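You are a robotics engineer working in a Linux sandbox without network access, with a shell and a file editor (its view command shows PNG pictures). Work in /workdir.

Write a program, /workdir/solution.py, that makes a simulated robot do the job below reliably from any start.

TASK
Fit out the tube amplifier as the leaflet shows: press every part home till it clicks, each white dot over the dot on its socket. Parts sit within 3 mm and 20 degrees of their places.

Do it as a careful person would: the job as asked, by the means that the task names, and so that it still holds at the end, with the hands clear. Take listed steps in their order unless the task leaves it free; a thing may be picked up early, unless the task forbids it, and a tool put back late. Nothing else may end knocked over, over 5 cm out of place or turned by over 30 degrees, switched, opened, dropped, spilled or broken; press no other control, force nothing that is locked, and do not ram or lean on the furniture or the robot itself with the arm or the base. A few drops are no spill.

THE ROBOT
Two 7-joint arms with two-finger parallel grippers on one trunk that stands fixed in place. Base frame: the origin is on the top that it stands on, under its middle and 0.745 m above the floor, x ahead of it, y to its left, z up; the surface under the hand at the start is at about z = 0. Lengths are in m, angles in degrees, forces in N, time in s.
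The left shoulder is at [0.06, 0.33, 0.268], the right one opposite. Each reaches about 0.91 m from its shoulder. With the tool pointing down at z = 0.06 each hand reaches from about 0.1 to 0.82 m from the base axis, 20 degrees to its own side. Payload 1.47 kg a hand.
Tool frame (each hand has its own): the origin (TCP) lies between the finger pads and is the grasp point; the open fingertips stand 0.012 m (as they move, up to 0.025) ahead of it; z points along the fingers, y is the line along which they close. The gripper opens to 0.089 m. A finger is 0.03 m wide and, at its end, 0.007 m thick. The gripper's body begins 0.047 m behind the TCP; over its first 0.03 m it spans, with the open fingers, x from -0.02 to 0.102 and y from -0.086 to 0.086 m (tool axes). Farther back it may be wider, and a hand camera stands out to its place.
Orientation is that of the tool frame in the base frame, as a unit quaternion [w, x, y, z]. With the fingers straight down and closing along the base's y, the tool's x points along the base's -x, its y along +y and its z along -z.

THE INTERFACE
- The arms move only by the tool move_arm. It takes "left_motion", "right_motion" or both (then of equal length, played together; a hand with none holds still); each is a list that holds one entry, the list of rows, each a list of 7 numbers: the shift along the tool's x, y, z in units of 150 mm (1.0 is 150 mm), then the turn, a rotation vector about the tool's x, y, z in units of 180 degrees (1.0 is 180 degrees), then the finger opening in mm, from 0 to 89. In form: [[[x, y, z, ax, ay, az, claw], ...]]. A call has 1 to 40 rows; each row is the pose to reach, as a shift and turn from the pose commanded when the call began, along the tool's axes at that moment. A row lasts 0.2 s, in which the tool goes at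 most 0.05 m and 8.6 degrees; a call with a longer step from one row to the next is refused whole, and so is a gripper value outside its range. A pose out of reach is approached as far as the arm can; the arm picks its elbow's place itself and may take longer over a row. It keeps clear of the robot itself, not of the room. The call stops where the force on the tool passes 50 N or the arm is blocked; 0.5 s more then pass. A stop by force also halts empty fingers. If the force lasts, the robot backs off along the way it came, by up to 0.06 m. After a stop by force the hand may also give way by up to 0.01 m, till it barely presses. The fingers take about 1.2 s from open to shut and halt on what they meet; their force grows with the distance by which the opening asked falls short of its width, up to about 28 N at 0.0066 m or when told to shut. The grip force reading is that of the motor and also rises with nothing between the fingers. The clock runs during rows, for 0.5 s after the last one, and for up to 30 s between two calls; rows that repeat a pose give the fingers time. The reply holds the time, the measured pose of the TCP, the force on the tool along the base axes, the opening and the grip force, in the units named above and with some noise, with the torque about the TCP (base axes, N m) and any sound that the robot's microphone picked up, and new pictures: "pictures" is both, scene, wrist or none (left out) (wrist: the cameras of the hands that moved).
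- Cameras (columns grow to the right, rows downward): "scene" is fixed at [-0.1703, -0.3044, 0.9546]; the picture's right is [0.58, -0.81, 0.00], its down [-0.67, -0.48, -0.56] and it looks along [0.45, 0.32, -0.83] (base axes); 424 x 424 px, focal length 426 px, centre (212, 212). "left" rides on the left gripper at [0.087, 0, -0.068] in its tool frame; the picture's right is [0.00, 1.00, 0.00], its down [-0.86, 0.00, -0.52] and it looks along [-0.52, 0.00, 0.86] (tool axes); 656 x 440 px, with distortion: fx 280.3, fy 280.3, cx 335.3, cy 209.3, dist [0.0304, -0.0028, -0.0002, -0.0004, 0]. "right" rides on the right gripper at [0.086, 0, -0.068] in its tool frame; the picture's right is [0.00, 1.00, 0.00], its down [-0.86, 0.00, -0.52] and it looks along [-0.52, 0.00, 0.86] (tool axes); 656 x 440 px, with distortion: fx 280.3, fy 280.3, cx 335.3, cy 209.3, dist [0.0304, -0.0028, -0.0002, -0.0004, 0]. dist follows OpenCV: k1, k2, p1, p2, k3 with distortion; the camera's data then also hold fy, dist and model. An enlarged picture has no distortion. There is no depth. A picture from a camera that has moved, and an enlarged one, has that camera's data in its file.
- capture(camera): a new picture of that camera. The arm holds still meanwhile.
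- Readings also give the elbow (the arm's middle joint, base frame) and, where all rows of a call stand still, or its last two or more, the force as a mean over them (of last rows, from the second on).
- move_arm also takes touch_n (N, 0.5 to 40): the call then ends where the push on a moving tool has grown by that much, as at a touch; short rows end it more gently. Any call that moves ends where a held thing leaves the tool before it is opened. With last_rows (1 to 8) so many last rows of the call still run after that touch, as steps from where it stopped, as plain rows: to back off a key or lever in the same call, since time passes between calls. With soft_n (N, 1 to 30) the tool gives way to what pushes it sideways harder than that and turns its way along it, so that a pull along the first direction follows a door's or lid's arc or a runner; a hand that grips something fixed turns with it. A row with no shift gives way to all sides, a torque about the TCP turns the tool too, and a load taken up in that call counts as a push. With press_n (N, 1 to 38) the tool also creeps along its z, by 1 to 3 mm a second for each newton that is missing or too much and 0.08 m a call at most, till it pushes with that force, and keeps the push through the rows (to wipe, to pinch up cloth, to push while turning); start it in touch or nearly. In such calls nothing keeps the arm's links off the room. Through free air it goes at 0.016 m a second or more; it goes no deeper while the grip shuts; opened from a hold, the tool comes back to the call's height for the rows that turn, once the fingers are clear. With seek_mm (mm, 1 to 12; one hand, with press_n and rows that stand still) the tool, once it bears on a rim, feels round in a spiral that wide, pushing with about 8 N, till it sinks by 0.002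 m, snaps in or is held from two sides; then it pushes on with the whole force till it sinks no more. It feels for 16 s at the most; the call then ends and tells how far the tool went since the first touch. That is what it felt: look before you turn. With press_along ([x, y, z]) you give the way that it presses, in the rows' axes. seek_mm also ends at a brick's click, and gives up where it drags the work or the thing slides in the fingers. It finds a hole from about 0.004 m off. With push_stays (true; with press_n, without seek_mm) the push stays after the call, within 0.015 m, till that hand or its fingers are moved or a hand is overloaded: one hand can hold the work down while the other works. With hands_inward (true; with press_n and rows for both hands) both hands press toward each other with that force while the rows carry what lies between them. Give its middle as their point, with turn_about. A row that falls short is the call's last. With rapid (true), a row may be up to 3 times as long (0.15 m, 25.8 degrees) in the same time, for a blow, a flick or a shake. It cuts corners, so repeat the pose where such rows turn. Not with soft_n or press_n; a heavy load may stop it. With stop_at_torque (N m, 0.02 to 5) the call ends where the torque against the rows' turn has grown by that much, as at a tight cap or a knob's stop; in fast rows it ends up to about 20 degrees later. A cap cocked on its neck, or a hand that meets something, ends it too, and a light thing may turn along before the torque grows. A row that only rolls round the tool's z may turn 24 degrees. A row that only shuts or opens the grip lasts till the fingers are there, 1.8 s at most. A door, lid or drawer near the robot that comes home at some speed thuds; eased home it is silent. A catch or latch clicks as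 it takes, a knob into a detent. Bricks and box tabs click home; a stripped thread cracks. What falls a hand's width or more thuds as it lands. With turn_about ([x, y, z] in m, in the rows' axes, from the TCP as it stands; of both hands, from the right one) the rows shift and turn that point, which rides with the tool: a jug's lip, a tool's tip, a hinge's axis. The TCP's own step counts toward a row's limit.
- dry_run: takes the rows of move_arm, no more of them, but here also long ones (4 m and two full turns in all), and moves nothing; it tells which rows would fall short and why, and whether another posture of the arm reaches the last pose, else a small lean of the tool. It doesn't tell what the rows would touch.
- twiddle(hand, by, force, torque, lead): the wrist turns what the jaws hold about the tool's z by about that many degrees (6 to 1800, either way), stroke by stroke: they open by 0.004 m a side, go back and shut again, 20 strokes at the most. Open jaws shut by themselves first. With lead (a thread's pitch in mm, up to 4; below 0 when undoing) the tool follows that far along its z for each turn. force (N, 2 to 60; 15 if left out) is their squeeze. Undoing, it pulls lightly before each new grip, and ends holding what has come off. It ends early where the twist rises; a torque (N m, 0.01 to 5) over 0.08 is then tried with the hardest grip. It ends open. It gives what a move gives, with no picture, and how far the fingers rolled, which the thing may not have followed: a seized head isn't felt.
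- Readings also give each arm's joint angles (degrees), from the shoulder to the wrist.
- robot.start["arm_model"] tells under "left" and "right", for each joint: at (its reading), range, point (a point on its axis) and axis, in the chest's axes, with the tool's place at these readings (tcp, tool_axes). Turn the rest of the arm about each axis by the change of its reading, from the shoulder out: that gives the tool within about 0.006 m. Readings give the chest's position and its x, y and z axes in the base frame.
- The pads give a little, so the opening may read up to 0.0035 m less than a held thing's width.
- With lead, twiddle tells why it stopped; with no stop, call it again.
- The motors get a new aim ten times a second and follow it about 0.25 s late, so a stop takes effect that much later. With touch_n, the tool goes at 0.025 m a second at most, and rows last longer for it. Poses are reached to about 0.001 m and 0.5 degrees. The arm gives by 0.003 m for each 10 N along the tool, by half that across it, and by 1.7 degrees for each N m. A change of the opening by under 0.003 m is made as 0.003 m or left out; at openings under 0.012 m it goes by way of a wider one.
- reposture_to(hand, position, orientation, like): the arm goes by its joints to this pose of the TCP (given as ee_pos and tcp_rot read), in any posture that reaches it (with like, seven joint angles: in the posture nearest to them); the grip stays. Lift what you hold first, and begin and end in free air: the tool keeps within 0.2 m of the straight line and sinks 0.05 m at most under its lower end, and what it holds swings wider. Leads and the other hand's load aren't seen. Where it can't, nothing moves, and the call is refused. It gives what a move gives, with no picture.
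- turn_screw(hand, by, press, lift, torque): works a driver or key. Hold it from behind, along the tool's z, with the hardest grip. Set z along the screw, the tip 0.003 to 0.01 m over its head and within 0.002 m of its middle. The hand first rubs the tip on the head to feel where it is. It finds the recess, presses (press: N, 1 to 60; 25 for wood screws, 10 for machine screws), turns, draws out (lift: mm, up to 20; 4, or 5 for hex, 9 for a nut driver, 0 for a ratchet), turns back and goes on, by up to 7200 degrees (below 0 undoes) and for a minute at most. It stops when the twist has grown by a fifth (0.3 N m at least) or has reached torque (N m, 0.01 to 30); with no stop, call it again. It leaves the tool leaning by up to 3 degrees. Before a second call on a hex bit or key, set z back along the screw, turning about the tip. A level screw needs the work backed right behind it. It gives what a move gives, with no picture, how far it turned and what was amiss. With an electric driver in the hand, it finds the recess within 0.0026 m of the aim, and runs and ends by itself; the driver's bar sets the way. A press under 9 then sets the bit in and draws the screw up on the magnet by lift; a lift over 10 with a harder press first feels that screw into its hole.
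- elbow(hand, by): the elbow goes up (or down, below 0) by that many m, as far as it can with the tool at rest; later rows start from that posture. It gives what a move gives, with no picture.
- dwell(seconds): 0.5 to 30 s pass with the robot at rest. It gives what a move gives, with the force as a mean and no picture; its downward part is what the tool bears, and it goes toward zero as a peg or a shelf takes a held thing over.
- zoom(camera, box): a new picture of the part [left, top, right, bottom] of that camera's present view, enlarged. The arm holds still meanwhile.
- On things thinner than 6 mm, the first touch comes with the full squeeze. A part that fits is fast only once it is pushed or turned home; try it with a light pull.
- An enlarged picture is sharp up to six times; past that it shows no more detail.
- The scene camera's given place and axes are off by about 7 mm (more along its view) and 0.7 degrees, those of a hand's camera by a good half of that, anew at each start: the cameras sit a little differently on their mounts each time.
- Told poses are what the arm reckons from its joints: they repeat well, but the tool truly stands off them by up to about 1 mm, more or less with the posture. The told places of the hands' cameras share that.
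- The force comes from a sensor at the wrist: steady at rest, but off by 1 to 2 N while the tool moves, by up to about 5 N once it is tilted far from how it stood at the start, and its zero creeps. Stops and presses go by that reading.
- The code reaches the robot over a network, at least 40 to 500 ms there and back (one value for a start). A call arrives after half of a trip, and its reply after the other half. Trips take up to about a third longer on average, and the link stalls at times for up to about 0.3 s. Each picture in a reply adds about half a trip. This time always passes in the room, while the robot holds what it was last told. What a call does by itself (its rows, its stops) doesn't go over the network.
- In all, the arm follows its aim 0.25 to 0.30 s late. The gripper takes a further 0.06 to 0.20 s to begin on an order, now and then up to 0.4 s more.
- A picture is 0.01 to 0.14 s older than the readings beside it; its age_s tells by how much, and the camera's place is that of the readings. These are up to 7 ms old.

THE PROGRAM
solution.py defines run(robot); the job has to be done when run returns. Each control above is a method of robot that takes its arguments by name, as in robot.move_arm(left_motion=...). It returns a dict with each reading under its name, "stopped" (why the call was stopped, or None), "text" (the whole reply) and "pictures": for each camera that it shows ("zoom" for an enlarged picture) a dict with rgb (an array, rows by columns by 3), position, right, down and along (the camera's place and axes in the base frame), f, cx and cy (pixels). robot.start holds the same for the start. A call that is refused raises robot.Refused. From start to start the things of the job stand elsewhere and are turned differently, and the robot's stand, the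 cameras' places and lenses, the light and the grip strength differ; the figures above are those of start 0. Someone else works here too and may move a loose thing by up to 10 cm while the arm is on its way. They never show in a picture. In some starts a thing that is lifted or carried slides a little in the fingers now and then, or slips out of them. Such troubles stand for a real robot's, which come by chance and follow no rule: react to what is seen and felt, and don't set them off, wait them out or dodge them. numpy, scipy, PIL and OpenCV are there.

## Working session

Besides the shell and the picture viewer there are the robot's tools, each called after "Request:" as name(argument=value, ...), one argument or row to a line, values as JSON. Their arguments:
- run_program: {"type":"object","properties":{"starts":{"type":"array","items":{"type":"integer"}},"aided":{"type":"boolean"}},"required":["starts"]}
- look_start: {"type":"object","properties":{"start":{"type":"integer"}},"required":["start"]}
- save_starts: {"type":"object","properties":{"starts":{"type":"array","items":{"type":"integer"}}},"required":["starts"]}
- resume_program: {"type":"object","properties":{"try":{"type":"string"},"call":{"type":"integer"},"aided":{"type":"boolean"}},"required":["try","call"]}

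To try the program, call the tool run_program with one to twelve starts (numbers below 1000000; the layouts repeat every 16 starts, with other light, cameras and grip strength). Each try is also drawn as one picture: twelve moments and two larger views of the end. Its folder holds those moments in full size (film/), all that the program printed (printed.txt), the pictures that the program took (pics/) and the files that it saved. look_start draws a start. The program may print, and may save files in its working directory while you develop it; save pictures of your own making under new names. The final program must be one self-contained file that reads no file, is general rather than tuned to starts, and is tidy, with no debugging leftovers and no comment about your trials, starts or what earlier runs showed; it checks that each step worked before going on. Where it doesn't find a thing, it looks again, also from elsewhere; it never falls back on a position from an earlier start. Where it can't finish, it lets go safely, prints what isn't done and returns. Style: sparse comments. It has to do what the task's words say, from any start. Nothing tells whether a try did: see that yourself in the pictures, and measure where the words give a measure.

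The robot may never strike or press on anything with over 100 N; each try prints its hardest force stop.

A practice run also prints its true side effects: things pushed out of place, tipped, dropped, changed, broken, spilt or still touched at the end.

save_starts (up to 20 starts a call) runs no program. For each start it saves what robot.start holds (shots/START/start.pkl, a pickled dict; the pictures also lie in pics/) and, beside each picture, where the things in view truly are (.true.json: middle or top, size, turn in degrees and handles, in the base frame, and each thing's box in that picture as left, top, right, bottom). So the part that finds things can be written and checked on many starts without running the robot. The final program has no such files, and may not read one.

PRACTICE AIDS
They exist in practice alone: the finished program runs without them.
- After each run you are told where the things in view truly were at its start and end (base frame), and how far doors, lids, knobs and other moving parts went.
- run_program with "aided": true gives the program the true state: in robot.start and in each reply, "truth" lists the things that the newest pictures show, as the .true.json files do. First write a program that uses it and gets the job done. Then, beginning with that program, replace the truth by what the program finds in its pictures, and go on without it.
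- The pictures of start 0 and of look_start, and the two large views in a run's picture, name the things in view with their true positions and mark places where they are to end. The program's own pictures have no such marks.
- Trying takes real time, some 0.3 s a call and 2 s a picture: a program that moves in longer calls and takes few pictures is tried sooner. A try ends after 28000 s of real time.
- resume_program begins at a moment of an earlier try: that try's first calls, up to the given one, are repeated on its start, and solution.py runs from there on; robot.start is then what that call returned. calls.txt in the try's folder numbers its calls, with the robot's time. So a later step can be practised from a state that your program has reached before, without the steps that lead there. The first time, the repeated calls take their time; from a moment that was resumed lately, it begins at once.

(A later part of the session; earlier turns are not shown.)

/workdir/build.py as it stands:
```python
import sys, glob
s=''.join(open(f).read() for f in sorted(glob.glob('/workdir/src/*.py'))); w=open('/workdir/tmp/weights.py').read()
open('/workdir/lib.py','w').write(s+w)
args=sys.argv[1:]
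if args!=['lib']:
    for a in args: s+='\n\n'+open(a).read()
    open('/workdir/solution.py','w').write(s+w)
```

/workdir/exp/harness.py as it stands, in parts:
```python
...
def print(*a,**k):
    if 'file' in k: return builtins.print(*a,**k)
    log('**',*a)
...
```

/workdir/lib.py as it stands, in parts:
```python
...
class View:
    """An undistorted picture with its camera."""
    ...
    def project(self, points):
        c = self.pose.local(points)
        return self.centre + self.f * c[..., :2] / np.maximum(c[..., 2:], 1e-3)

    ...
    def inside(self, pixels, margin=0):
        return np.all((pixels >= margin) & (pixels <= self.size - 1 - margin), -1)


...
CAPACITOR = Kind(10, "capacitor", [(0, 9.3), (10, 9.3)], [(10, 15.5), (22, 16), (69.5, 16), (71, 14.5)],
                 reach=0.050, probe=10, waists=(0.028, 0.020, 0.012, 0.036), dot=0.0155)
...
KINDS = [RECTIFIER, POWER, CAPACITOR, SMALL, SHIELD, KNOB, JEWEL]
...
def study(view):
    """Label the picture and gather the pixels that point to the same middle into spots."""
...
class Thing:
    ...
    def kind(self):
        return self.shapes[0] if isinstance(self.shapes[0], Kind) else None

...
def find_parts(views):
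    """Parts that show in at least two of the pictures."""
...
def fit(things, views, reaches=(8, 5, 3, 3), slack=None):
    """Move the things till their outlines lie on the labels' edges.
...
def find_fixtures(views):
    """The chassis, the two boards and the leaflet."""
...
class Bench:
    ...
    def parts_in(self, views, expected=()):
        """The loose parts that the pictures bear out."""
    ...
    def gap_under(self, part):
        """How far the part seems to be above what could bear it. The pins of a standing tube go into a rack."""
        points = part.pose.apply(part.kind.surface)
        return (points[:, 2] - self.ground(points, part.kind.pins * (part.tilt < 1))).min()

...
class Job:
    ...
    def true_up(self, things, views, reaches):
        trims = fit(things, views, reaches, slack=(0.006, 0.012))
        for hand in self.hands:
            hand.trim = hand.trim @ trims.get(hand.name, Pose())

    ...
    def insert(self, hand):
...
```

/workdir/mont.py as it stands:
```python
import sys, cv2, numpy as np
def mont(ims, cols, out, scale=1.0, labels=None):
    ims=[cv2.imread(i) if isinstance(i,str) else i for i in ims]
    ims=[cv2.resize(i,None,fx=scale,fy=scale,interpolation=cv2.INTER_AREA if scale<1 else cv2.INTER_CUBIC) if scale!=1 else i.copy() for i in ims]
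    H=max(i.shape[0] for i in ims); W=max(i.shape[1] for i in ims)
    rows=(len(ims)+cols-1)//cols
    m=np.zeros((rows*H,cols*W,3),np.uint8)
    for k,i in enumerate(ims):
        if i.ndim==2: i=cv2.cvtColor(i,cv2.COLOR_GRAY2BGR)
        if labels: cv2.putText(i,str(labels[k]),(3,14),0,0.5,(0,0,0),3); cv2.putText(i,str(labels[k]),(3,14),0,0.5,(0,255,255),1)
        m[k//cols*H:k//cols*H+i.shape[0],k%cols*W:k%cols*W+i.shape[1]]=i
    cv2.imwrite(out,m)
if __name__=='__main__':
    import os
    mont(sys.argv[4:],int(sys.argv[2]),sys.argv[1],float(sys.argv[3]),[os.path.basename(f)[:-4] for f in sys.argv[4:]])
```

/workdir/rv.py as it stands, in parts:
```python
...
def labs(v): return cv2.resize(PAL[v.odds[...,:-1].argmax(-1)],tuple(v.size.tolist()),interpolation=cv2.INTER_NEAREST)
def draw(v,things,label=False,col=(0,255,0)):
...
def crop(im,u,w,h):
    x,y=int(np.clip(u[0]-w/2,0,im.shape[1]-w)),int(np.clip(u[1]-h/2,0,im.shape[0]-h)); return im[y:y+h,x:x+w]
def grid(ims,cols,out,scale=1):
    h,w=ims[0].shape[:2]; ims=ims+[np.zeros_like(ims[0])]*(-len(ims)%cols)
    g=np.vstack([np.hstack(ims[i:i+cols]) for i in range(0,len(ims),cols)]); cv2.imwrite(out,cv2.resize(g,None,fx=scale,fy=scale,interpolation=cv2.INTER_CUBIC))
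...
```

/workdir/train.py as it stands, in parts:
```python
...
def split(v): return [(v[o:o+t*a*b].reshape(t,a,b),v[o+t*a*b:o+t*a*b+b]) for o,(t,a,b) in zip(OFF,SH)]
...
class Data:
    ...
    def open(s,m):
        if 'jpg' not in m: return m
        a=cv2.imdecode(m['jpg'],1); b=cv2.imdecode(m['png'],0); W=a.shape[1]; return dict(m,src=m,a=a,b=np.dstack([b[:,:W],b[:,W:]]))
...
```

Request:
run_program(
  starts=[180,181,182,183,184,185,186,187,188,189,190,191],
)

```text
start 180: the program ran to its end; ended at 2319 s after 1369 calls; force stops 0; side effects: none; picture: runs/039_start180/film.png
truly, at the start (base frame, m): tube amplifier chassis middle [0.21, 0.125, 0.059], turned -174.0 degrees; black power tube middle [0.411, 0.505, 0.026], turned -177.0 degrees; black power tube middle [0.365, 0.433, 0.06], turned -117.0 degrees; black power tube middle [0.502, 0.42, 0.016], turned -168.0 degrees; black power tube middle [0.36, 0.301, 0.06], turned -98.0 degrees; brown rectifier tube middle [0.231, 0.431, 0.029], turned -159.0 degrees; blue capacitor middle [0.306, 0.632, 0.017], turned -101.0 degrees; blue capacitor middle [0.224, 0.332, 0.027], turned 164.0 degrees; small radio tube middle [0.419, -0.138, 0.02], turned -180.0 degrees; tube shield middle [0.244, -0.179, 0.024], turned -162.0 degrees; small radio tube middle [0.292, 0.01, 0.01], turned 95.0 degrees; tube shield middle [0.321, -0.302, 0.024], turned -38.0 degrees; small radio tube middle [0.31, -0.204, 0.02], turned 167.0 degrees; tube shield middle [0.249, -0.333, 0.024], turned 22.0 degrees; amplifier knob middle [0.128, -0.11, 0.012], turned 109.0 degrees; amplifier knob middle [0.175, -0.205, 0.019], turned 177.0 degrees
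truly, at the end (base frame, m): tube amplifier chassis middle [0.21, 0.125, 0.059], turned -174.0 degrees; black power tube middle [0.267, 0.123, 0.094], turned -172.0 degrees; black power tube middle [0.103, 0.105, 0.094], turned -176.0 degrees; black power tube middle [0.155, 0.111, 0.094], turned 179.0 degrees; black power tube middle [0.318, 0.129, 0.094], turned -175.0 degrees; brown rectifier tube middle [0.211, 0.117, 0.099], turned -177.0 degrees; blue capacitor middle [0.096, 0.157, 0.082], turned -175.0 degrees; blue capacitor middle [0.315, 0.181, 0.082], turned -175.0 degrees; tube shield middle [0.26, 0.171, 0.077], turned -146.0 degrees; tube shield middle [0.151, 0.159, 0.077], turned 31.0 degrees; tube shield middle [0.206, 0.165, 0.077], turned -138.0 degrees; amplifier knob middle [0.201, 0.206, 0.057], turned -10.0 degrees; amplifier knob middle [0.256, 0.212, 0.057], turned 128.0 degrees; amplifier knob middle [0.147, 0.201, 0.057], turned 2.0 degrees; pilot lamp jewel middle [0.092, 0.198, 0.057], turned -177.0 degrees; first tube amplifier parts board middle [0.279, 0.403, 0.011], turned -92.0 degrees
Setback: the capacitor slipped out of the fingers
Setback: the capacitor slipped out of the fingers
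Setback: the capacitor slipped out of the fingers
Setback: the small tube is not where it was
Every part is pressed home.

start 181: the program ran to its end; ended at 1831 s after 1298 calls; force stops 0; side effects: none; picture: runs/039_start181/film.png
truly, at the start (base frame, m): tube amplifier chassis middle [0.295, 0.149, 0.059], turned -92.0 degrees; black power tube middle [0.505, 0.511, 0.017], turned -99.0 degrees; black power tube middle [0.572, 0.417, 0.016], turned -10.0 degrees; black power tube middle [0.31, 0.326, 0.026], turned 86.0 degrees; black power tube middle [0.33, 0.453, 0.036], turned 83.0 degrees; brown rectifier tube middle [0.254, 0.401, 0.029], turned 167.0 degrees; blue capacitor middle [0.239, 0.554, 0.027], turned 173.0 degrees; blue capacitor middle [0.462, 0.247, 0.016], turned 114.0 degrees; small radio tube middle [0.54, -0.162, 0.011], turned -172.0 degrees; tube shield middle [0.358, -0.034, 0.024], turned 61.0 degrees; small radio tube middle [0.292, -0.131, 0.021], turned 122.0 degrees; tube shield middle [0.477, -0.112, 0.023], turned 69.0 degrees; small radio tube middle [0.456, -0.063, 0.02], turned -8.0 degrees; tube shield middle [0.377, -0.109, 0.024], turned 14.0 degrees; amplifier knob middle [0.248, -0.03, 0.019], turned -109.0 degrees; amplifier knob middle [0.152, -0.081, 0.009], turned 97.0 degrees
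truly, at the end (base frame, m): tube amplifier chassis middle [0.295, 0.149, 0.059], turned -92.0 degrees; black power tube middle [0.3, 0.041, 0.094], turned -92.0 degrees; black power tube middle [0.306, 0.257, 0.094], turned -97.0 degrees; black power tube middle [0.305, 0.205, 0.094], turned -90.0 degrees; black power tube middle [0.301, 0.093, 0.094], turned -95.0 degrees; brown rectifier tube middle [0.303, 0.149, 0.099], turned -93.0 degrees; blue capacitor middle [0.254, 0.26, 0.082], turned -93.0 degrees; blue capacitor middle [0.248, 0.04, 0.082], turned -96.0 degrees; tube shield middle [0.257, 0.205, 0.077], turned -175.0 degrees; small radio tube middle [0.254, 0.095, 0.077], turned -104.0 degrees; tube shield middle [0.253, 0.095, 0.077], turned -114.0 degrees; tube shield middle [0.255, 0.15, 0.077], turned 12.0 degrees; amplifier knob middle [0.211, 0.096, 0.057], turned 116.0 degrees; amplifier knob middle [0.213, 0.151, 0.057], turned 4.0 degrees; amplifier knob middle [0.215, 0.206, 0.057], turned 6.0 degrees; pilot lamp jewel middle [0.207, 0.041, 0.057], turned 125.0 degrees
Setback: the capacitor slipped out of the fingers
Setback: the shield slipped out of the fingers
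Every part is pressed home.

start 182: the program ran to its end; ended at 1631 s after 1168 calls; force stops 0; side effects: none; picture: runs/039_start182/film.png
truly, at the start (base frame, m): tube amplifier chassis middle [0.283, 0.053, 0.059], turned -92.0 degrees; black power tube middle [0.367, 0.46, 0.06], turned -85.0 degrees; black power tube middle [0.556, 0.287, 0.016], turned -15.0 degrees; black power tube middle [0.318, 0.294, 0.058], turned -47.0 degrees; black power tube middle [0.459, 0.17, 0.016], turned -88.0 degrees; brown rectifier tube middle [0.493, 0.427, 0.019], turned 155.0 degrees; blue capacitor middle [0.281, 0.445, 0.048], turned -71.0 degrees; blue capacitor middle [0.509, 0.316, 0.016], turned -42.0 degrees; small radio tube middle [0.36, -0.112, 0.017], turned 54.0 degrees; tube shield middle [0.46, -0.222, 0.024], turned -5.0 degrees; small radio tube middle [0.49, -0.31, 0.015], turned -45.0 degrees; tube shield middle [0.378, -0.278, 0.024], turned 12.0 degrees; small radio tube middle [0.469, -0.154, 0.02], turned 80.0 degrees; tube shield middle [0.31, -0.31, 0.024], turned -4.0 degrees; amplifier knob middle [0.237, -0.141, 0.019], turned 31.0 degrees; amplifier knob middle [0.203, -0.338, 0.019], turned -7.0 degrees
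truly, at the end (base frame, m): tube amplifier chassis middle [0.283, 0.053, 0.059], turned -92.0 degrees; black power tube middle [0.288, -0.055, 0.094], turned -92.0 degrees; black power tube middle [0.292, 0.109, 0.094], turned -92.0 degrees; black power tube middle [0.294, 0.161, 0.094], turned -88.0 degrees; black power tube middle [0.289, -0.003, 0.094], turned -92.0 degrees; brown rectifier tube middle [0.291, 0.053, 0.099], turned -96.0 degrees; blue capacitor middle [0.236, -0.056, 0.082], turned -94.0 degrees; blue capacitor middle [0.242, 0.164, 0.082], turned -90.0 degrees; small radio tube middle [0.243, 0.054, 0.077], turned 122.0 degrees; tube shield middle [0.241, -0.001, 0.077], turned 99.0 degrees; small radio tube middle [0.244, 0.109, 0.077], turned 117.0 degrees; tube shield middle [0.243, 0.054, 0.077], turned 58.0 degrees; small radio tube middle [0.241, -0.001, 0.077], turned 24.0 degrees; tube shield middle [0.244, 0.109, 0.077], turned 88.0 degrees; amplifier knob middle [0.201, 0.055, 0.057], turned -86.0 degrees; amplifier knob middle [0.202, 0.11, 0.057], turned -82.0 degrees
Every part is pressed home.

start 183: the program ran to its end; ended at 2255 s after 1407 calls; force stops 0; side effects: none; picture: runs/039_start183/film.png
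truly, at the start (base frame, m): tube amplifier chassis middle [0.238, 0.006, 0.059], turned -90.0 degrees; black power tube middle [0.528, 0.298, 0.016], turned -1.0 degrees; black power tube middle [0.245, 0.348, 0.026], turned -5.0 degrees; black power tube middle [0.33, 0.238, 0.026], turned -6.0 degrees; black power tube middle [0.222, 0.42, 0.026], turned 111.0 degrees; brown rectifier tube middle [0.362, 0.519, 0.019], turned -124.0 degrees; blue capacitor middle [0.439, 0.393, 0.024], turned 1.0 degrees; blue capacitor middle [0.269, 0.178, 0.027], turned 92.0 degrees; small radio tube middle [0.294, -0.162, 0.017], turned 122.0 degrees; tube shield middle [0.474, -0.306, 0.014], turned -11.0 degrees; small radio tube middle [0.349, -0.158, 0.016], turned 49.0 degrees; tube shield middle [0.439, -0.414, 0.021], turned -1.0 degrees; small radio tube middle [0.251, -0.282, 0.02], turned -169.0 degrees; tube shield middle [0.281, -0.341, 0.024], turned -177.0 degrees; amplifier knob middle [0.22, -0.226, 0.019], turned 139.0 degrees; amplifier knob middle [0.174, -0.233, 0.019], turned -72.0 degrees
truly, at the end (base frame, m): tube amplifier chassis middle [0.238, 0.006, 0.059], turned -89.0 degrees; black power tube middle [0.247, -0.102, 0.094], turned -91.0 degrees; black power tube middle [0.246, -0.05, 0.094], turned -92.0 degrees; black power tube middle [0.245, 0.114, 0.094], turned -90.0 degrees; black power tube middle [0.245, 0.062, 0.094], turned -90.0 degrees; brown rectifier tube middle [0.246, 0.006, 0.099], turned -92.0 degrees; blue capacitor middle [0.195, -0.105, 0.082], turned -88.0 degrees; blue capacitor middle [0.193, 0.115, 0.082], turned -91.0 degrees; tube shield middle [0.197, 0.06, 0.077], turned 159.0 degrees; tube shield middle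 [0.198, -0.05, 0.077], turned 143.0 degrees; tube shield middle [0.198, 0.005, 0.077], turned 180.0 degrees; amplifier knob middle [0.156, -0.05, 0.057], turned 177.0 degrees; amplifier knob middle [0.156, 0.005, 0.057], turned -53.0 degrees; amplifier knob middle [0.155, 0.06, 0.057], turned -11.0 degrees; pilot lamp jewel middle [0.154, -0.105, 0.057], turned 53.0 degrees; first tube amplifier parts board middle [0.285, 0.305, 0.011], turned -90.0 degrees
Setback: the right hand stopped short
Setback: the capacitor slipped out of the fingers
Setback: the left hand has no clear way to its goal
Setback: the right hand has no clear way to its goal
Every part is pressed home.

start 184: the program ran to its end; ended at 2569 s after 1390 calls; force stops 0; side effects: none; picture: runs/039_start184/film.png
truly, at the start (base frame, m): tube amplifier chassis middle [0.206, -0.033, 0.059], turned 180.0 degrees; black power tube middle [0.224, 0.184, 0.026], turned 52.0 degrees; black power tube middle [0.369, 0.317, 0.037], turned -96.0 degrees; black power tube middle [0.224, 0.09, 0.016], turned -92.0 degrees; black power tube middle [0.366, 0.157, 0.06], turned -98.0 degrees; brown rectifier tube middle [0.18, 0.268, 0.029], turned -89.0 degrees; blue capacitor middle [0.228, 0.375, 0.027], turned -109.0 degrees; blue capacitor middle [0.387, 0.066, 0.017], turned -99.0 degrees; small radio tube middle [0.34, -0.351, 0.021], turned -1.0 degrees; tube shield middle [0.416, -0.465, 0.024], turned 108.0 degrees; small radio tube middle [0.273, -0.159, 0.011], turned -56.0 degrees; tube shield middle [0.185, -0.173, 0.014], turned -32.0 degrees; small radio tube middle [0.253, -0.341, 0.02], turned -22.0 degrees; tube shield middle [0.249, -0.455, 0.024],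 turned -114.0 degrees; amplifier knob middle [0.178, -0.291, 0.019], turned -113.0 degrees; amplifier knob middle [0.18, -0.345, 0.019], turned -176.0 degrees
truly, at the end (base frame, m): tube amplifier chassis middle [0.206, -0.033, 0.059], turned 180.0 degrees; black power tube middle [0.098, -0.041, 0.094], turned 178.0 degrees; black power tube middle [0.15, -0.041, 0.094], turned 180.0 degrees; black power tube middle [0.262, -0.042, 0.094], turned 177.0 degrees; black power tube middle [0.314, -0.042, 0.094], turned 177.0 degrees; brown rectifier tube middle [0.206, -0.041, 0.099], turned -179.0 degrees; blue capacitor middle [0.097, 0.011, 0.082], turned -179.0 degrees; blue capacitor middle [0.316, 0.01, 0.082], turned 177.0 degrees; small radio tube middle [0.206, 0.007, 0.077], turned -133.0 degrees; tube shield middle [0.261, 0.006, 0.077], turned 159.0 degrees; small radio tube middle [0.151, 0.007, 0.077], turned -90.0 degrees; tube shield middle [0.151, 0.007, 0.077], turned 152.0 degrees; small radio tube middle [0.261, 0.006, 0.077], turned -154.0 degrees; tube shield middle [0.206, 0.007, 0.077], turned 156.0 degrees; amplifier knob middle [0.207, 0.049, 0.057], turned -104.0 degrees; amplifier knob middle [0.152, 0.049, 0.057], turned 179.0 degrees
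Setback: no loose small tube is in sight
Setback: the shield sits askew in the fingers
Setback: the right hand has no clear way to its goal
Every part is pressed home.

start 185: the program ran to its end; ended at 2205 s after 1432 calls; force stops 0; side effects: none; picture: runs/039_start185/film.png
truly, at the start (base frame, m): tube amplifier chassis middle [0.315, 0.15, 0.059], turned -90.0 degrees; black power tube middle [0.399, 0.699, 0.016], turned 62.0 degrees; black power tube middle [0.561, 0.637, 0.016], turned -150.0 degrees; black power tube middle [0.58, 0.547, 0.016], turned 35.0 degrees; black power tube middle [0.448, 0.28, 0.015], turned -133.0 degrees; brown rectifier tube middle [0.274, 0.489, 0.029], turned -60.0 degrees; blue capacitor middle [0.277, 0.577, 0.027], turned 63.0 degrees; blue capacitor middle [0.38, 0.372, 0.027], turned 20.0 degrees; small radio tube middle [0.457, -0.063, 0.021], turned 174.0 degrees; tube shield middle [0.467, -0.161, 0.024], turned -19.0 degrees; small radio tube middle [0.512, -0.294, 0.011], turned 149.0 degrees; tube shield middle [0.371, -0.143, 0.024], turned -145.0 degrees; small radio tube middle [0.389, -0.274, 0.02], turned -154.0 degrees; tube shield middle [0.366, -0.215, 0.024], turned -122.0 degrees; amplifier knob middle [0.192, -0.013, 0.012], turned 9.0 degrees; amplifier knob middle [0.277, -0.123, 0.019], turned 120.0 degrees
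truly, at the end (base frame, m): tube amplifier chassis middle [0.315, 0.15, 0.059], turned -90.0 degrees; black power tube middle [0.323, 0.042, 0.094], turned -91.0 degrees; black power tube middle [0.323, 0.258, 0.094], turned -87.0 degrees; black power tube middle [0.323, 0.206, 0.094], turned -86.0 degrees; black power tube middle [0.323, 0.094, 0.094], turned -91.0 degrees; brown rectifier tube middle [0.323, 0.15, 0.099], turned -91.0 degrees; blue capacitor middle [0.271, 0.04, 0.082], turned -89.0 degrees; blue capacitor middle [0.271, 0.26, 0.082], turned -92.0 degrees; tube shield middle [0.275, 0.095, 0.077], turned -86.0 degrees; small radio tube middle [0.275, 0.15, 0.077], turned -72.0 degrees; tube shield middle [0.275, 0.205, 0.077], turned 122.0 degrees; small radio tube middle [0.275, 0.095, 0.077], turned 103.0 degrees; tube shield middle [0.275, 0.15, 0.077], turned -104.0 degrees; amplifier knob middle [0.233, 0.205, 0.057], turned -108.0 degrees; amplifier knob middle [0.233, 0.15, 0.057], turned 29.0 degrees; amplifier knob middle [0.233, 0.095, 0.057], turned -72.0 degrees
Setback: the rectifier tube slipped out of the fingers
Setback: the rectifier tube sits askew in the fingers
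Setback: the power tube does not go into its socket
Setback: the power tube sits askew in the fingers
Setback: the shield meets something over its socket
Every part is pressed home.

start 186: the program ran to its end; ended at 1903 s after 1329 calls; force stops 0; side effects: none; picture: runs/039_start186/film.png
truly, at the start (base frame, m): tube amplifier chassis middle [0.251, -0.005, 0.059], turned -92.0 degrees; black power tube middle [0.325, 0.218, 0.025], turned -177.0 degrees; black power tube middle [0.537, 0.299, 0.016], turned 15.0 degrees; black power tube middle [0.503, 0.497, 0.016], turned -141.0 degrees; black power tube middle [0.461, 0.231, 0.02], turned 84.0 degrees; brown rectifier tube middle [0.225, 0.347, 0.029], turned 161.0 degrees; blue capacitor middle [0.328, 0.343, 0.026], turned 5.0 degrees; small radio tube middle [0.335, -0.187, 0.02], turned 116.0 degrees; tube shield middle [0.227, -0.246, 0.024], turned -157.0 degrees; small radio tube middle [0.4, -0.391, 0.02], turned 178.0 degrees; tube shield middle [0.264, -0.416, 0.024], turned 4.0 degrees; small radio tube middle [0.41, -0.318, 0.02], turned -162.0 degrees; tube shield middle [0.31, -0.254, 0.024], turned -135.0 degrees; amplifier knob middle [0.167, -0.247, 0.019], turned -132.0 degrees; amplifier knob middle [0.23, -0.184, 0.019], turned 130.0 degrees; amplifier knob middle [0.244, -0.358, 0.019], turned 21.0 degrees
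truly, at the end (base frame, m): tube amplifier chassis middle [0.251, -0.005, 0.059], turned -92.0 degrees; black power tube middle [0.258, -0.061, 0.094], turned -88.0 degrees; black power tube middle [0.256, -0.113, 0.094], turned -88.0 degrees; black power tube middle [0.263, 0.103, 0.094], turned -95.0 degrees; black power tube middle [0.261, 0.051, 0.094], turned -90.0 degrees; brown rectifier tube middle [0.259, -0.005, 0.099], turned -93.0 degrees; blue capacitor middle [0.211, 0.106, 0.082], turned -97.0 degrees; blue capacitor middle [0.204, -0.114, 0.082], turned -88.0 degrees; small radio tube middle [0.211, -0.004, 0.077], turned 164.0 degrees; tube shield middle [0.211, -0.004, 0.077], turned -139.0 degrees; small radio tube middle [0.21, -0.059, 0.077], turned 123.0 degrees; tube shield middle [0.21, -0.059, 0.077], turned 109.0 degrees; tube shield middle [0.213, 0.051, 0.077], turned -81.0 degrees; amplifier knob middle [0.168, -0.057, 0.057], turned -30.0 degrees; amplifier knob middle [0.17, -0.002, 0.057], turned 26.0 degrees; amplifier knob middle [0.171, 0.053, 0.057], turned -98.0 degrees
Setback: the capacitor slipped out of the fingers
Setback: the capacitor sits askew in the fingers
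Setback: the capacitor has moved
Setback: the capacitor is not where it was
Setback: the left hand has no clear way to its goal
Every part is pressed home.

start 187: the program ran to its end; ended at 1832 s after 1190 calls; force stops 0; side effects: none; picture: runs/039_start187/film.png
truly, at the start (base frame, m): tube amplifier chassis middle [0.236, 0.108, 0.059], turned 2.0 degrees; black power tube middle [0.244, 0.365, 0.025], turned 2.0 degrees; black power tube middle [0.228, 0.455, 0.026], turned 152.0 degrees; black power tube middle [0.37, 0.372, 0.06], turned -60.0 degrees; black power tube middle [0.414, 0.237, 0.015], turned -45.0 degrees; brown rectifier tube middle [0.488, 0.489, 0.019], turned 136.0 degrees; blue capacitor middle [0.324, 0.404, 0.026], turned -179.0 degrees; small radio tube middle [0.407, -0.25, 0.02], turned -11.0 degrees; tube shield middle [0.297, -0.221, 0.024], turned -1.0 degrees; small radio tube middle [0.327, -0.28, 0.02], turned 149.0 degrees; tube shield middle [0.334, -0.066, 0.024], turned -6.0 degrees; small radio tube middle [0.451, -0.163, 0.01], turned 4.0 degrees; tube shield middle [0.226, -0.176, 0.024], turned -167.0 degrees; amplifier knob middle [0.172, -0.176, 0.019], turned 37.0 degrees; amplifier knob middle [0.164, -0.088, 0.019], turned -102.0 degrees; amplifier knob middle [0.195, -0.305, 0.019], turned 124.0 degrees
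truly, at the end (base frame, m): tube amplifier chassis middle [0.236, 0.108, 0.059], turned 2.0 degrees; black power tube middle [0.292, 0.118, 0.094], turned 4.0 degrees; black power tube middle [0.128, 0.112, 0.094], turned 1.0 degrees; black power tube middle [0.18, 0.114, 0.094], turned 2.0 degrees; black power tube middle [0.344, 0.12, 0.094], turned 3.0 degrees; brown rectifier tube middle [0.236, 0.116, 0.099], turned 1.0 degrees; blue capacitor middle [0.348, 0.068, 0.082], turned 4.0 degrees; blue capacitor middle [0.128, 0.06, 0.082], turned 0.0 degrees; small radio tube middle [0.293, 0.07, 0.077], turned 167.0 degrees; tube shield middle [0.293, 0.07, 0.077], turned -173.0 degrees; tube shield middle [0.238, 0.068, 0.077], turned -163.0 degrees; small radio tube middle [0.238, 0.068, 0.077], turned 105.0 degrees; tube shield middle [0.183, 0.066, 0.077], turned -155.0 degrees; amplifier knob middle [0.294, 0.028, 0.057], turned 156.0 degrees; amplifier knob middle [0.184, 0.024, 0.057], turned 179.0 degrees; amplifier knob middle [0.239, 0.026, 0.057], turned 133.0 degrees
Setback: the fingers met something beside the small tube
Setback: the left hand has no clear way to its goal
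Every part is pressed home.

start 188: the program ran to its end; ended at 1711 s after 1200 calls; force stops 0; side effects: none; picture: runs/039_start188/film.png
truly, at the start (base frame, m): tube amplifier chassis middle [0.265, 0.1, 0.059], turned -90.0 degrees; black power tube middle [0.482, 0.474, 0.016], turned 132.0 degrees; black power tube middle [0.515, 0.412, 0.016], turned 177.0 degrees; black power tube middle [0.243, 0.273, 0.026], turned 10.0 degrees; black power tube middle [0.428, 0.237, 0.016], turned -22.0 degrees; brown rectifier tube middle [0.187, 0.39, 0.029], turned -86.0 degrees; blue capacitor middle [0.23, 0.452, 0.026], turned -169.0 degrees; blue capacitor middle [0.352, 0.358, 0.038], turned -98.0 degrees; small radio tube middle [0.397, -0.325, 0.02], turned 142.0 degrees; tube shield middle [0.242, -0.13, 0.024], turned 154.0 degrees; small radio tube middle [0.249, -0.074, 0.02], turned -134.0 degrees; tube shield middle [0.333, -0.071, 0.024], turned 20.0 degrees; small radio tube middle [0.237, -0.202, 0.021], turned -96.0 degrees; tube shield middle [0.314, -0.118, 0.024], turned 73.0 degrees; amplifier knob middle [0.12, -0.137, 0.009], turned -5.0 degrees; amplifier knob middle [0.193, -0.078, 0.019], turned 75.0 degrees
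truly, at the end (base frame, m): tube amplifier chassis middle [0.265, 0.1, 0.059], turned -90.0 degrees; black power tube middle [0.273, -0.008, 0.094], turned -89.0 degrees; black power tube middle [0.273, 0.208, 0.094], turned -87.0 degrees; black power tube middle [0.273, 0.156, 0.094], turned -99.0 degrees; black power tube middle [0.273, 0.044, 0.094], turned -87.0 degrees; brown rectifier tube middle [0.273, 0.1, 0.099], turned -88.0 degrees; blue capacitor middle [0.221, 0.209, 0.082], turned -94.0 degrees; blue capacitor middle [0.221, -0.01, 0.082], turned -96.0 degrees; tube shield middle [0.225, 0.1, 0.077], turned -92.0 degrees; tube shield middle [0.225, 0.045, 0.077], turned -154.0 degrees; tube shield middle [0.225, 0.155, 0.077], turned -55.0 degrees; amplifier knob middle [0.183, 0.1, 0.057], turned -178.0 degrees; amplifier knob middle [0.183, 0.155, 0.057], turned -98.0 degrees; amplifier knob middle [0.183, 0.045, 0.057], turned 113.0 degrees; pilot lamp jewel middle [0.18, -0.01, 0.057], turned 63.0 degrees; first tube amplifier parts board middle [0.285, 0.405, 0.011], turned -90.0 degrees
Setback: the rectifier tube sits askew in the fingers
Setback: the pilot jewel has moved
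Every part is pressed home.

start 189: the program ran to its end; ended at 1617 s after 1186 calls; force stops 0; side effects: none; picture: runs/039_start189/film.png
truly, at the start (base frame, m): tube amplifier chassis middle [0.332, 0.12, 0.059], turned 175.0 degrees; black power tube middle [0.42, 0.504, 0.06], turned -82.0 degrees; black power tube middle [0.578, 0.433, 0.016], turned 146.0 degrees; black power tube middle [0.388, 0.257, 0.022], turned 16.0 degrees; black power tube middle [0.42, 0.306, 0.06], turned -96.0 degrees; brown rectifier tube middle [0.338, 0.375, 0.04], turned 115.0 degrees; blue capacitor middle [0.33, 0.535, 0.027], turned -102.0 degrees; blue capacitor middle [0.286, 0.288, 0.026], turned 40.0 degrees; small radio tube middle [0.378, -0.159, 0.02], turned -145.0 degrees; tube shield middle [0.333, -0.329, 0.024], turned 87.0 degrees; small radio tube middle [0.367, -0.067, 0.017], turned 58.0 degrees; tube shield middle [0.452, -0.287, 0.024], turned -177.0 degrees; small radio tube middle [0.38, -0.311, 0.02], turned 175.0 degrees; tube shield middle [0.319, -0.19, 0.024], turned -140.0 degrees; amplifier knob middle [0.211, -0.11, 0.019], turned 37.0 degrees; amplifier knob middle [0.216, -0.169, 0.019], turned -22.0 degrees
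truly, at the end (base frame, m): tube amplifier chassis middle [0.332, 0.12, 0.059], turned 175.0 degrees; black power tube middle [0.438, 0.102, 0.094], turned 176.0 degrees; black power tube middle [0.223, 0.122, 0.094], turned 177.0 degrees; black power tube middle [0.275, 0.117, 0.094], turned 177.0 degrees; black power tube middle [0.387, 0.107, 0.094], turned 177.0 degrees; brown rectifier tube middle [0.331, 0.112, 0.099], turned 174.0 degrees; blue capacitor middle [0.445, 0.152, 0.082], turned 173.0 degrees; blue capacitor middle [0.226, 0.174, 0.082], turned 173.0 degrees; tube shield middle [0.28, 0.165, 0.077], turned -101.0 degrees; tube shield middle [0.335, 0.16, 0.077], turned 157.0 degrees; tube shield middle [0.39, 0.155, 0.077], turned 125.0 degrees; amplifier knob middle [0.339, 0.202, 0.057], turned 158.0 degrees; amplifier knob middle [0.394, 0.196, 0.057], turned -76.0 degrees; amplifier knob middle [0.284, 0.207, 0.057], turned -58.0 degrees; pilot lamp jewel middle [0.23, 0.215, 0.057], turned 51.0 degrees; first tube amplifier parts board middle [0.335, 0.405, 0.011], turned -90.0 degrees
Every part is pressed home.

start 190: the program ran to its end; ended at 2095 s after 1547 calls; force stops 0; side effects: none; picture: runs/039_start190/film.png
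truly, at the start (base frame, m): tube amplifier chassis middle [0.321, 0.044, 0.059], turned 2.0 degrees; black power tube middle [0.578, 0.445, 0.016], turned -1.0 degrees; black power tube middle [0.382, 0.389, 0.026], turned 30.0 degrees; black power tube middle [0.548, 0.285, 0.016], turned 164.0 degrees; black power tube middle [0.268, 0.466, 0.025], turned -167.0 degrees; brown rectifier tube middle [0.287, 0.264, 0.029], turned 10.0 degrees; blue capacitor middle [0.331, 0.483, 0.026], turned -84.0 degrees; blue capacitor middle [0.343, 0.167, 0.016], turned 92.0 degrees; small radio tube middle [0.335, -0.083, 0.011], turned 79.0 degrees; tube shield middle [0.313, -0.166, 0.024], turned -2.0 degrees; small radio tube middle [0.373, -0.285, 0.021], turned -5.0 degrees; tube shield middle [0.426, -0.128, 0.024], turned -110.0 degrees; small radio tube middle [0.366, -0.219, 0.021], turned 174.0 degrees; tube shield middle [0.473, -0.283, 0.024], turned -45.0 degrees; amplifier knob middle [0.221, -0.185, 0.019], turned -161.0 degrees; amplifier knob middle [0.156, -0.2, 0.009], turned -85.0 degrees
truly, at the end (base frame, m): tube amplifier chassis middle [0.321, 0.044, 0.059], turned 2.0 degrees; black power tube middle [0.429, 0.057, 0.094], turned 4.0 degrees; black power tube middle [0.377, 0.055, 0.094], turned 1.0 degrees; black power tube middle [0.213, 0.048, 0.094], turned 1.0 degrees; black power tube middle [0.265, 0.05, 0.094], turned 2.0 degrees; brown rectifier tube middle [0.321, 0.052, 0.099], turned 5.0 degrees; blue capacitor middle [0.432, 0.005, 0.082], turned -1.0 degrees; blue capacitor middle [0.213, -0.003, 0.082], turned -1.0 degrees; small radio tube middle [0.268, 0.003, 0.077], turned 159.0 degrees; tube shield middle [0.268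, 0.002, 0.077], turned -164.0 degrees; small radio tube middle [0.378, 0.007, 0.077], turned -145.0 degrees; tube shield middle [0.323, 0.004, 0.077], turned -171.0 degrees; small radio tube middle [0.323, 0.005, 0.077], turned -153.0 degrees; tube shield middle [0.378, 0.007, 0.077], turned -173.0 degrees; amplifier knob middle [0.38, -0.035, 0.057], turned -43.0 degrees; amplifier knob middle [0.27, -0.04, 0.057], turned 38.0 degrees
Setback: no loose capacitor is in sight
Setback: no loose capacitor is in sight
Setback: no loose capacitor is in sight
Setback: no loose capacitor is in sight
Setback: the capacitor has moved
Setback: the capacitor is not where it was
Every part is pressed home.

start 191: the program ran to its end; ended at 2030 s after 1484 calls; force stops 0; side effects: none; picture: runs/039_start191/film.png
truly, at the start (base frame, m): tube amplifier chassis middle [0.254, -0.048, 0.059], turned -156.0 degrees; black power tube middle [0.564, 0.234, 0.016], turned -10.0 degrees; black power tube middle [0.379, 0.238, 0.025], turned -3.0 degrees; black power tube middle [0.567, 0.36, 0.016], turned -136.0 degrees; black power tube middle [0.281, 0.274, 0.025], turned -22.0 degrees; blue capacitor middle [0.274, 0.366, 0.026], turned 168.0 degrees; blue capacitor middle [0.276, 0.209, 0.026], turned -78.0 degrees; small radio tube middle [0.336, -0.32, 0.021], turned -95.0 degrees; tube shield middle [0.307, -0.262, 0.024], turned -62.0 degrees; small radio tube middle [0.468, -0.408, 0.02], turned -179.0 degrees; tube shield middle [0.541, -0.293, 0.014], turned -171.0 degrees; small radio tube middle [0.378, -0.193, 0.011], turned -82.0 degrees; tube shield middle [0.363, -0.448, 0.024], turned -176.0 degrees; amplifier knob middle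 [0.255, -0.325, 0.019], turned 66.0 degrees; amplifier knob middle [0.183, -0.284, 0.013], turned 116.0 degrees; amplifier knob middle [0.173, -0.463, 0.009], turned 80.0 degrees
truly, at the end (base frame, m): tube amplifier chassis middle [0.254, -0.048, 0.059], turned -155.0 degrees; black power tube middle [0.356, -0.011, 0.094], turned -155.0 degrees; black power tube middle [0.206, -0.079, 0.094], turned -154.0 degrees; black power tube middle [0.159, -0.1, 0.094], turned -153.0 degrees; black power tube middle [0.308, -0.032, 0.094], turned -154.0 degrees; brown rectifier tube middle [0.257, -0.055, 0.099], turned -153.0 degrees; blue capacitor middle [0.135, -0.053, 0.082], turned -151.0 degrees; blue capacitor middle [0.336, 0.038, 0.082], turned -157.0 degrees; small radio tube middle [0.237, -0.012, 0.077], turned -158.0 degrees; tube shield middle [0.237, -0.012, 0.077], turned 179.0 degrees; small radio tube middle [0.287, 0.011, 0.077], turned -171.0 degrees; tube shield middle [0.287, 0.011, 0.077], turned -26.0 degrees; small radio tube middle [0.187, -0.034, 0.077], turned -68.0 degrees; tube shield middle [0.187, -0.034, 0.077], turned 80.0 degrees; amplifier knob middle [0.22, 0.027, 0.057], turned -147.0 degrees; amplifier knob middle [0.27, 0.049, 0.057], turned 102.0 degrees
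Setback: the power tube is not where it was
Setback: the power tube does not go into its socket
Setback: the shield slipped out of the fingers
Setback: the knob slipped out of the fingers
Setback: the knob does not go into its socket
Every part is pressed home.
```

```bash
cd /workdir; cp solution.py tmp/final039.py; ls runs/039_start190; ls runs/039_start190/pics | wc -l; head -5 runs/039_start190/calls.txt | cut -c1-200; cat runs/039_start190/printed.txt
```

```text
calls.txt
film
film.png
pics
printed.txt
solution.py
682
1 3.1 s reposture_to
2 6.9 s reposture_to
3 7.0 s capture
4 8.5 s reposture_to
5 8.5 s capture
Setback: no loose capacitor is in sight
Setback: no loose capacitor is in sight
Setback: no loose capacitor is in sight
Setback: no loose capacitor is in sight
Setback: the capacitor has moved
Setback: the capacitor is not where it was
Every part is pressed home.
```

View /workdir/runs/039_start190/film.png

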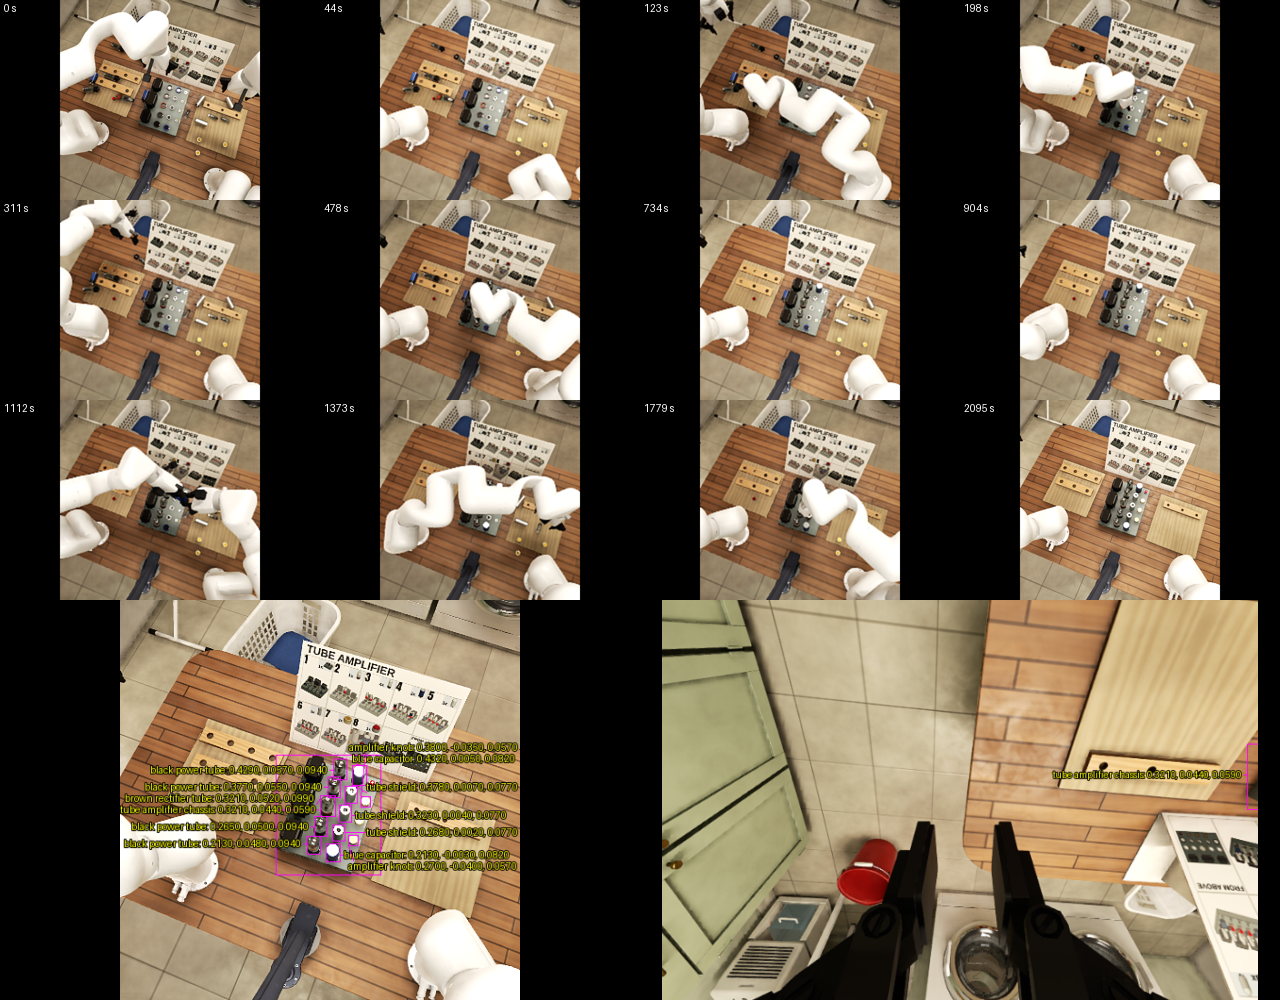

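```bash
cd /workdir; ls runs/039_start190/pics | head -8; ls runs/039_start190/pics | tail -4; cat runs/039_start190/pics/$(ls runs/039_start190/pics | grep json | sed -n 3p); echo; awk '{printf "%s:%s:%s ", $1,$2,substr($4,1,1)}' runs/039_start190/calls.txt | grep -o "[0-9]*:[0-9.]*:c" | awk -F: '$2>560 && $2<1130 {printf "%s(%d) ",$1,$2}'; echo; cat rv.py
```

```text
000_left.json
000_left.png
000_right.json
000_right.png
000_scene.json
000_scene.png
004_left.json
004_left.png
992_left.json
992_left.png
993_right.json
993_right.png
{"position": [0.017, -0.0362, 1.0786], "right": [0.3538, -0.9353, 0.0], "down": [-0.8891, -0.3363, -0.3105], "along": [0.2904, 0.1099, -0.9506], "f": 428.3, "cx": 212.0, "cy": 212.0, "age_s": 0.034}
424(582) 426(586) 430(593) 439(609) 440(610) 449(623) 451(625) 453(627) 455(630) 457(632) 459(634) 463(641) 465(645) 494(674) 496(676) 498(677) 500(679) 502(681) 504(683) 506(685) 508(687) 511(690) 514(695) 516(698) 518(700) 520(702) 522(704) 524(706) 526(708) 528(710) 530(718) 532(720) 534(722) 536(724) 538(725) 540(728) 542(730) 544(732) 547(735) 549(738) 551(740) 553(742) 555(743) 557(746) 559(748) 561(749) 563(761) 565(762) 567(765) 569(767) 571(768) 573(771) 575(773) 577(775) 580(779) 582(781) 584(783) 586(785) 588(786) 590(788) 592(790) 594(792) 596(795) 598(802) 600(804) 602(805) 604(808) 606(810) 608(812) 610(814) 612(816) 614(818) 617(824) 619(825) 621(827) 623(830) 625(831) 627(833) 629(836) 631(838) 633(841) 635(852) 637(854) 639(857) 641(859) 643(860) 645(863) 647(864) 649(867) 656(875) 659(879) 661(881) 663(883) 665(885) 667(887) 669(890) 671(891) 673(894) 676(897) 678(903) 680(905) 682(907) 684(909) 686(910) 688(912) 690(914) 692(916) 694(918) 697(923) 699(925) 701(926) 703(928) 705(930) 707(932) 709(934) 711(936) 713(938) 715(949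) 717(951) 719(954) 721(955) 723(957) 725(959) 727(962) 729(963) 732(967) 734(969) 736(971) 738(973) 740(974) 742(977) 744(979) 746(981) 750(993) 753(997) 757(1002) 773(1028) 776(1033) 780(1044) 786(1057) 788(1060) 793(1074) 795(1078) 799(1088) 808(1107) 809(1107) 818(1121) 820(1123) 822(1125) 824(1127) 826(1129) 
"""offline helpers for views.pkl of harness runs"""
from lib import *
import lib, vw, pickle, sys
from mont import mont
np.set_printoptions(precision=1,suppress=True,linewidth=170)
NAMES=['rectifier','power','capacitor','radio','shield','knob','jewel']
FIX=[CHASSIS,TUBE_BOARD,SMALL_BOARD,LEAFLET]
def why(r): return next(f for f in r['stack'] if f not in('view','travel','g','follow','capture','<listcomp>','_stands'))
def mk(r,net=True):
    v=View.__new__(View); v.rgb=vw.rgb(r); v.f,v.centre,v.size,v.hand=r['f'],r['centre'],r['size'],r['hand']; v.told=Pose(*r['told']); v.pose=Pose(*r['pose']); v.tool=Pose(*r['tool']); v.r=r
    return study(v) if net else v
def recs(run): return vw.views('/workdir/runs/'+run)
PAL=np.array([[0,0,0],[90,140,200],[40,80,140],[110,110,110],[60,60,60],[230,230,230],[0,160,0],[200,0,200],[0,100,255],[0,0,255],[255,100,0],[255,255,0],[150,255,150],[0,255,255],[255,150,255]],np.uint8)
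def labs(v): return cv2.resize(PAL[v.odds[...,:-1].argmax(-1)],tuple(v.size.tolist()),interpolation=cv2.INTER_NEAREST)
def draw(v,things,label=False,col=(0,255,0)):
    im=labs(v) if label else np.ascontiguousarray(v.rgb[...,::-1])
    for t in things:
        for s in t.shapes:
            if s.label==ROOM or v.pose.local(t.pose.apply(s.corners))[:,2].min()<.02: continue
            try: pts=outline(s.meshes,t.pose,v,2)[0]
            except Exception: continue
            for u in np.clip(v.project(t.pose.apply(pts)),0,v.size-1): im[int(round(u[1])),int(round(u[0]))]=col
    return im
def crop(im,u,w,h):
    x,y=int(np.clip(u[0]-w/2,0,im.shape[1]-w)),int(np.clip(u[1]-h/2,0,im.shape[0]-h)); return im[y:y+h,x:x+w]
def grid(ims,cols,out,scale=1):
    h,w=ims[0].shape[:2]; ims=ims+[np.zeros_like(ims[0])]*(-len(ims)%cols)
    g=np.vstack([np.hstack(ims[i:i+cols]) for i in range(0,len(ims),cols)]); cv2.imwrite(out,cv2.resize(g,None,fx=scale,fy=scale,interpolation=cv2.INTER_CUBIC))
def heldof(r):
    for name,(tool,w,h) in zip(('left','right'),r['hands']):
        if h: return name,Pose(*tool),Thing([KINDS[h[0]-8]],Pose(*h[1]))
def fixtures(r): return [Thing(FIX[k],Pose(*P)) for k,P in r['fixtures']]
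def loose(r): return [Thing([KINDS[l-8]],Pose(*P)) for l,P in r['loose']]
def truth(r,kind,point):
    c=[t for t in r['truth'] if NAMES[kind.label-8] in t['name']]
    return min(c,key=lambda t:np.linalg.norm(point-t['centre'])) if c else None
def jobof(r,start=0):
    class Rb: Refused=KeyboardInterrupt
    rb=Rb(); rb.start=pickle.load(open(f'/workdir/shots/{start%16}/start.pkl','rb')); J=Job(rb); B=J.bench; B.fixtures=fixtures(r); B.loose=loose(r)
    for s,d in zip(B.seats,r['done']): s.filled=d
    for h,(tool,w,held) in zip(J.hands,r['hands']):
        h.tool=h.aim=Pose(*tool); h.width=w; q=h.chain.solve(h.tool); h.q=h.q if q is None else q
        if held: h.held=Thing([KINDS[held[0]-8]],Pose(*held[1]))
    return J
```

```bash
cd /workdir; export OMP_NUM_THREADS=1; python3 build.py lib; cat runs/039_start190/pics/004_left.json; echo; cat > tmp/fin.py <<'E'
"""offline helpers for runs of the final build (pics/ + calls.txt)"""
import sys; sys.path.insert(0,'/workdir')
from rv import *
import glob, json
from PIL import Image
def pics(run,lo=1,hi=9999):
    out=[]
    for f in glob.glob(f'/workdir/runs/{run}/pics/*.json'):
        n,h=f.split('/')[-1][:-5].split('_')[:2]; n=int(n)-1
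        if lo<=n<=hi and h!='scene': out.append((n,h,f))
    return sorted(out)
def load(run,lo,hi,trim=None):
    V=[]
    for n,h,f in pics(run,lo,hi):
        d=json.load(open(f)); d['rgb']=np.array(Image.open(f[:-4]+'png').convert('RGB')); v=View(d,h); v.n=n
        if trim: v.pose=v.told@trim[h]
        V.append(study(v))
    return V
def bench(run):
    class Rb: Refused=KeyboardInterrupt
    rb=Rb(); rb.start=pickle.load(open(f'/workdir/shots/{int(run.split("start")[1])%16}/start.pkl','rb')); return Job(rb)
def resurvey(J,V):
    B=J.bench; B.fixtures=find_fixtures(V); J.true_up(B.fixtures,V,(16,10,6,4)); B.loose=B.parts_in(V,B.loose); J.true_up(B.fixtures+B.loose,V,(5,3,3))
    return [sum(p.kind is k for p in B.loose) for k in KINDS]
E
cat > tmp/t190.py <<'E'
from fin import *
run='039_start190'; J=bench(run); P=pics(run,1,120); print([n for n,_,_ in P][:45])
V=load(run,1,P[17][0]); print(resurvey(J,V)); B=J.bench
print([(p.middle*1000).round() for p in B.loose if p.kind is CAPACITOR])
for s in B.seats[:6]: s.filled=True
tr={h.name:h.trim for h in J.hands}
V=load(run,494,528,tr); B.loose=[]; print(resurvey(J,V))
c=np.array([.343,.167,.016]); ims=[]
for v in V:
    u=v.project(c)
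    if v.inside(u,5):
        sp=[(s.odds.argmax(),round(s.worth,2)) for s in v.spots if np.linalg.norm(s.middle-u)<25]; print(v.n,u,sp)
        ims+=[crop(draw(v,[]),u,140,110),crop(labs(v),u,140,110)]
grid(ims,8,'tmp/o.png',1.4)
for p in find_parts(V):
    if np.linalg.norm(p.middle-c)<.06: print('cand',p.kind.name,p.middle*1000,p.tilt); fit([p],V,(10,8,5)); fit([p],V,(5,3,3)); print(p.middle*1000,p.tilt,p.support,p.matched,B.gap_under(p))
E
PYTHONPATH=tmp python3 tmp/t190.py
```

```text
{"position": [0.3004, 0.6405, 0.3509], "right": [0.8658, -0.5004, -0.0002], "down": [-0.4899, -0.8478, 0.2033], "along": [-0.1018, -0.1759, -0.9791], "f": 280.3, "cx": 335.3, "cy": 209.3, "fy": 280.3, "dist": [0.0304, -0.0028, -0.0002, -0.0004, 0], "model": "radial", "age_s": 0.032}Traceback (most recent call last):
  File "/workdir/tmp/t190.py", line 1, in <module>
    from fin import *
  File "/workdir/tmp/fin.py", line 3, in <module>
    from rv import *
  File "/workdir/rv.py", line 2, in <module>
    from lib import *
  File "/workdir/lib.py", line 11, in <module>
    import cv2
ModuleNotFoundError: No module named 'cv2'
```

View /workdir/tmp/o.png

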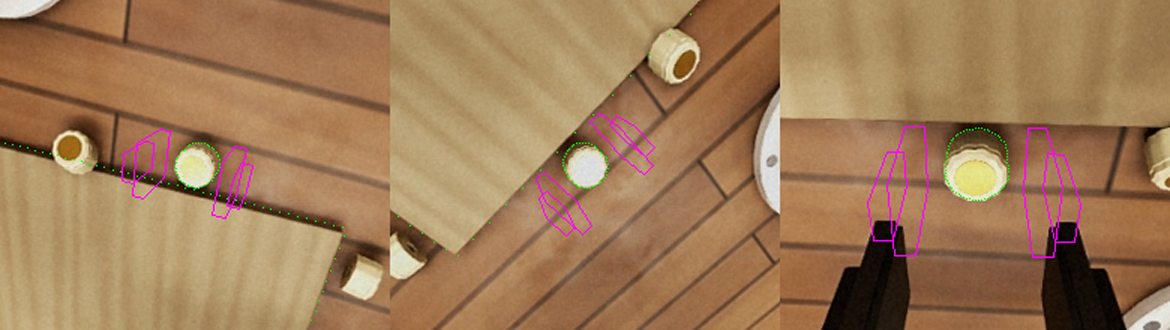

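```bash
cd /workdir; export OMP_NUM_THREADS=1; python3 tmp/t190.py
```

```text
[3, 5, 7, 10, 12, 14, 17, 19, 22, 26, 28, 30, 33, 35, 37, 40, 42, 44, 48, 50, 52, 55, 57, 60, 62, 64, 68, 72, 74, 76, 79, 81, 83, 86, 88, 90, 95, 99, 104, 117, 118]
[1, 4, 1, 3, 3, 3, 1]
[array([331., 484.,  27.])]
[0, 0, 0, 0, 0, 2, 0]
511 [437.4 232.1] []
```

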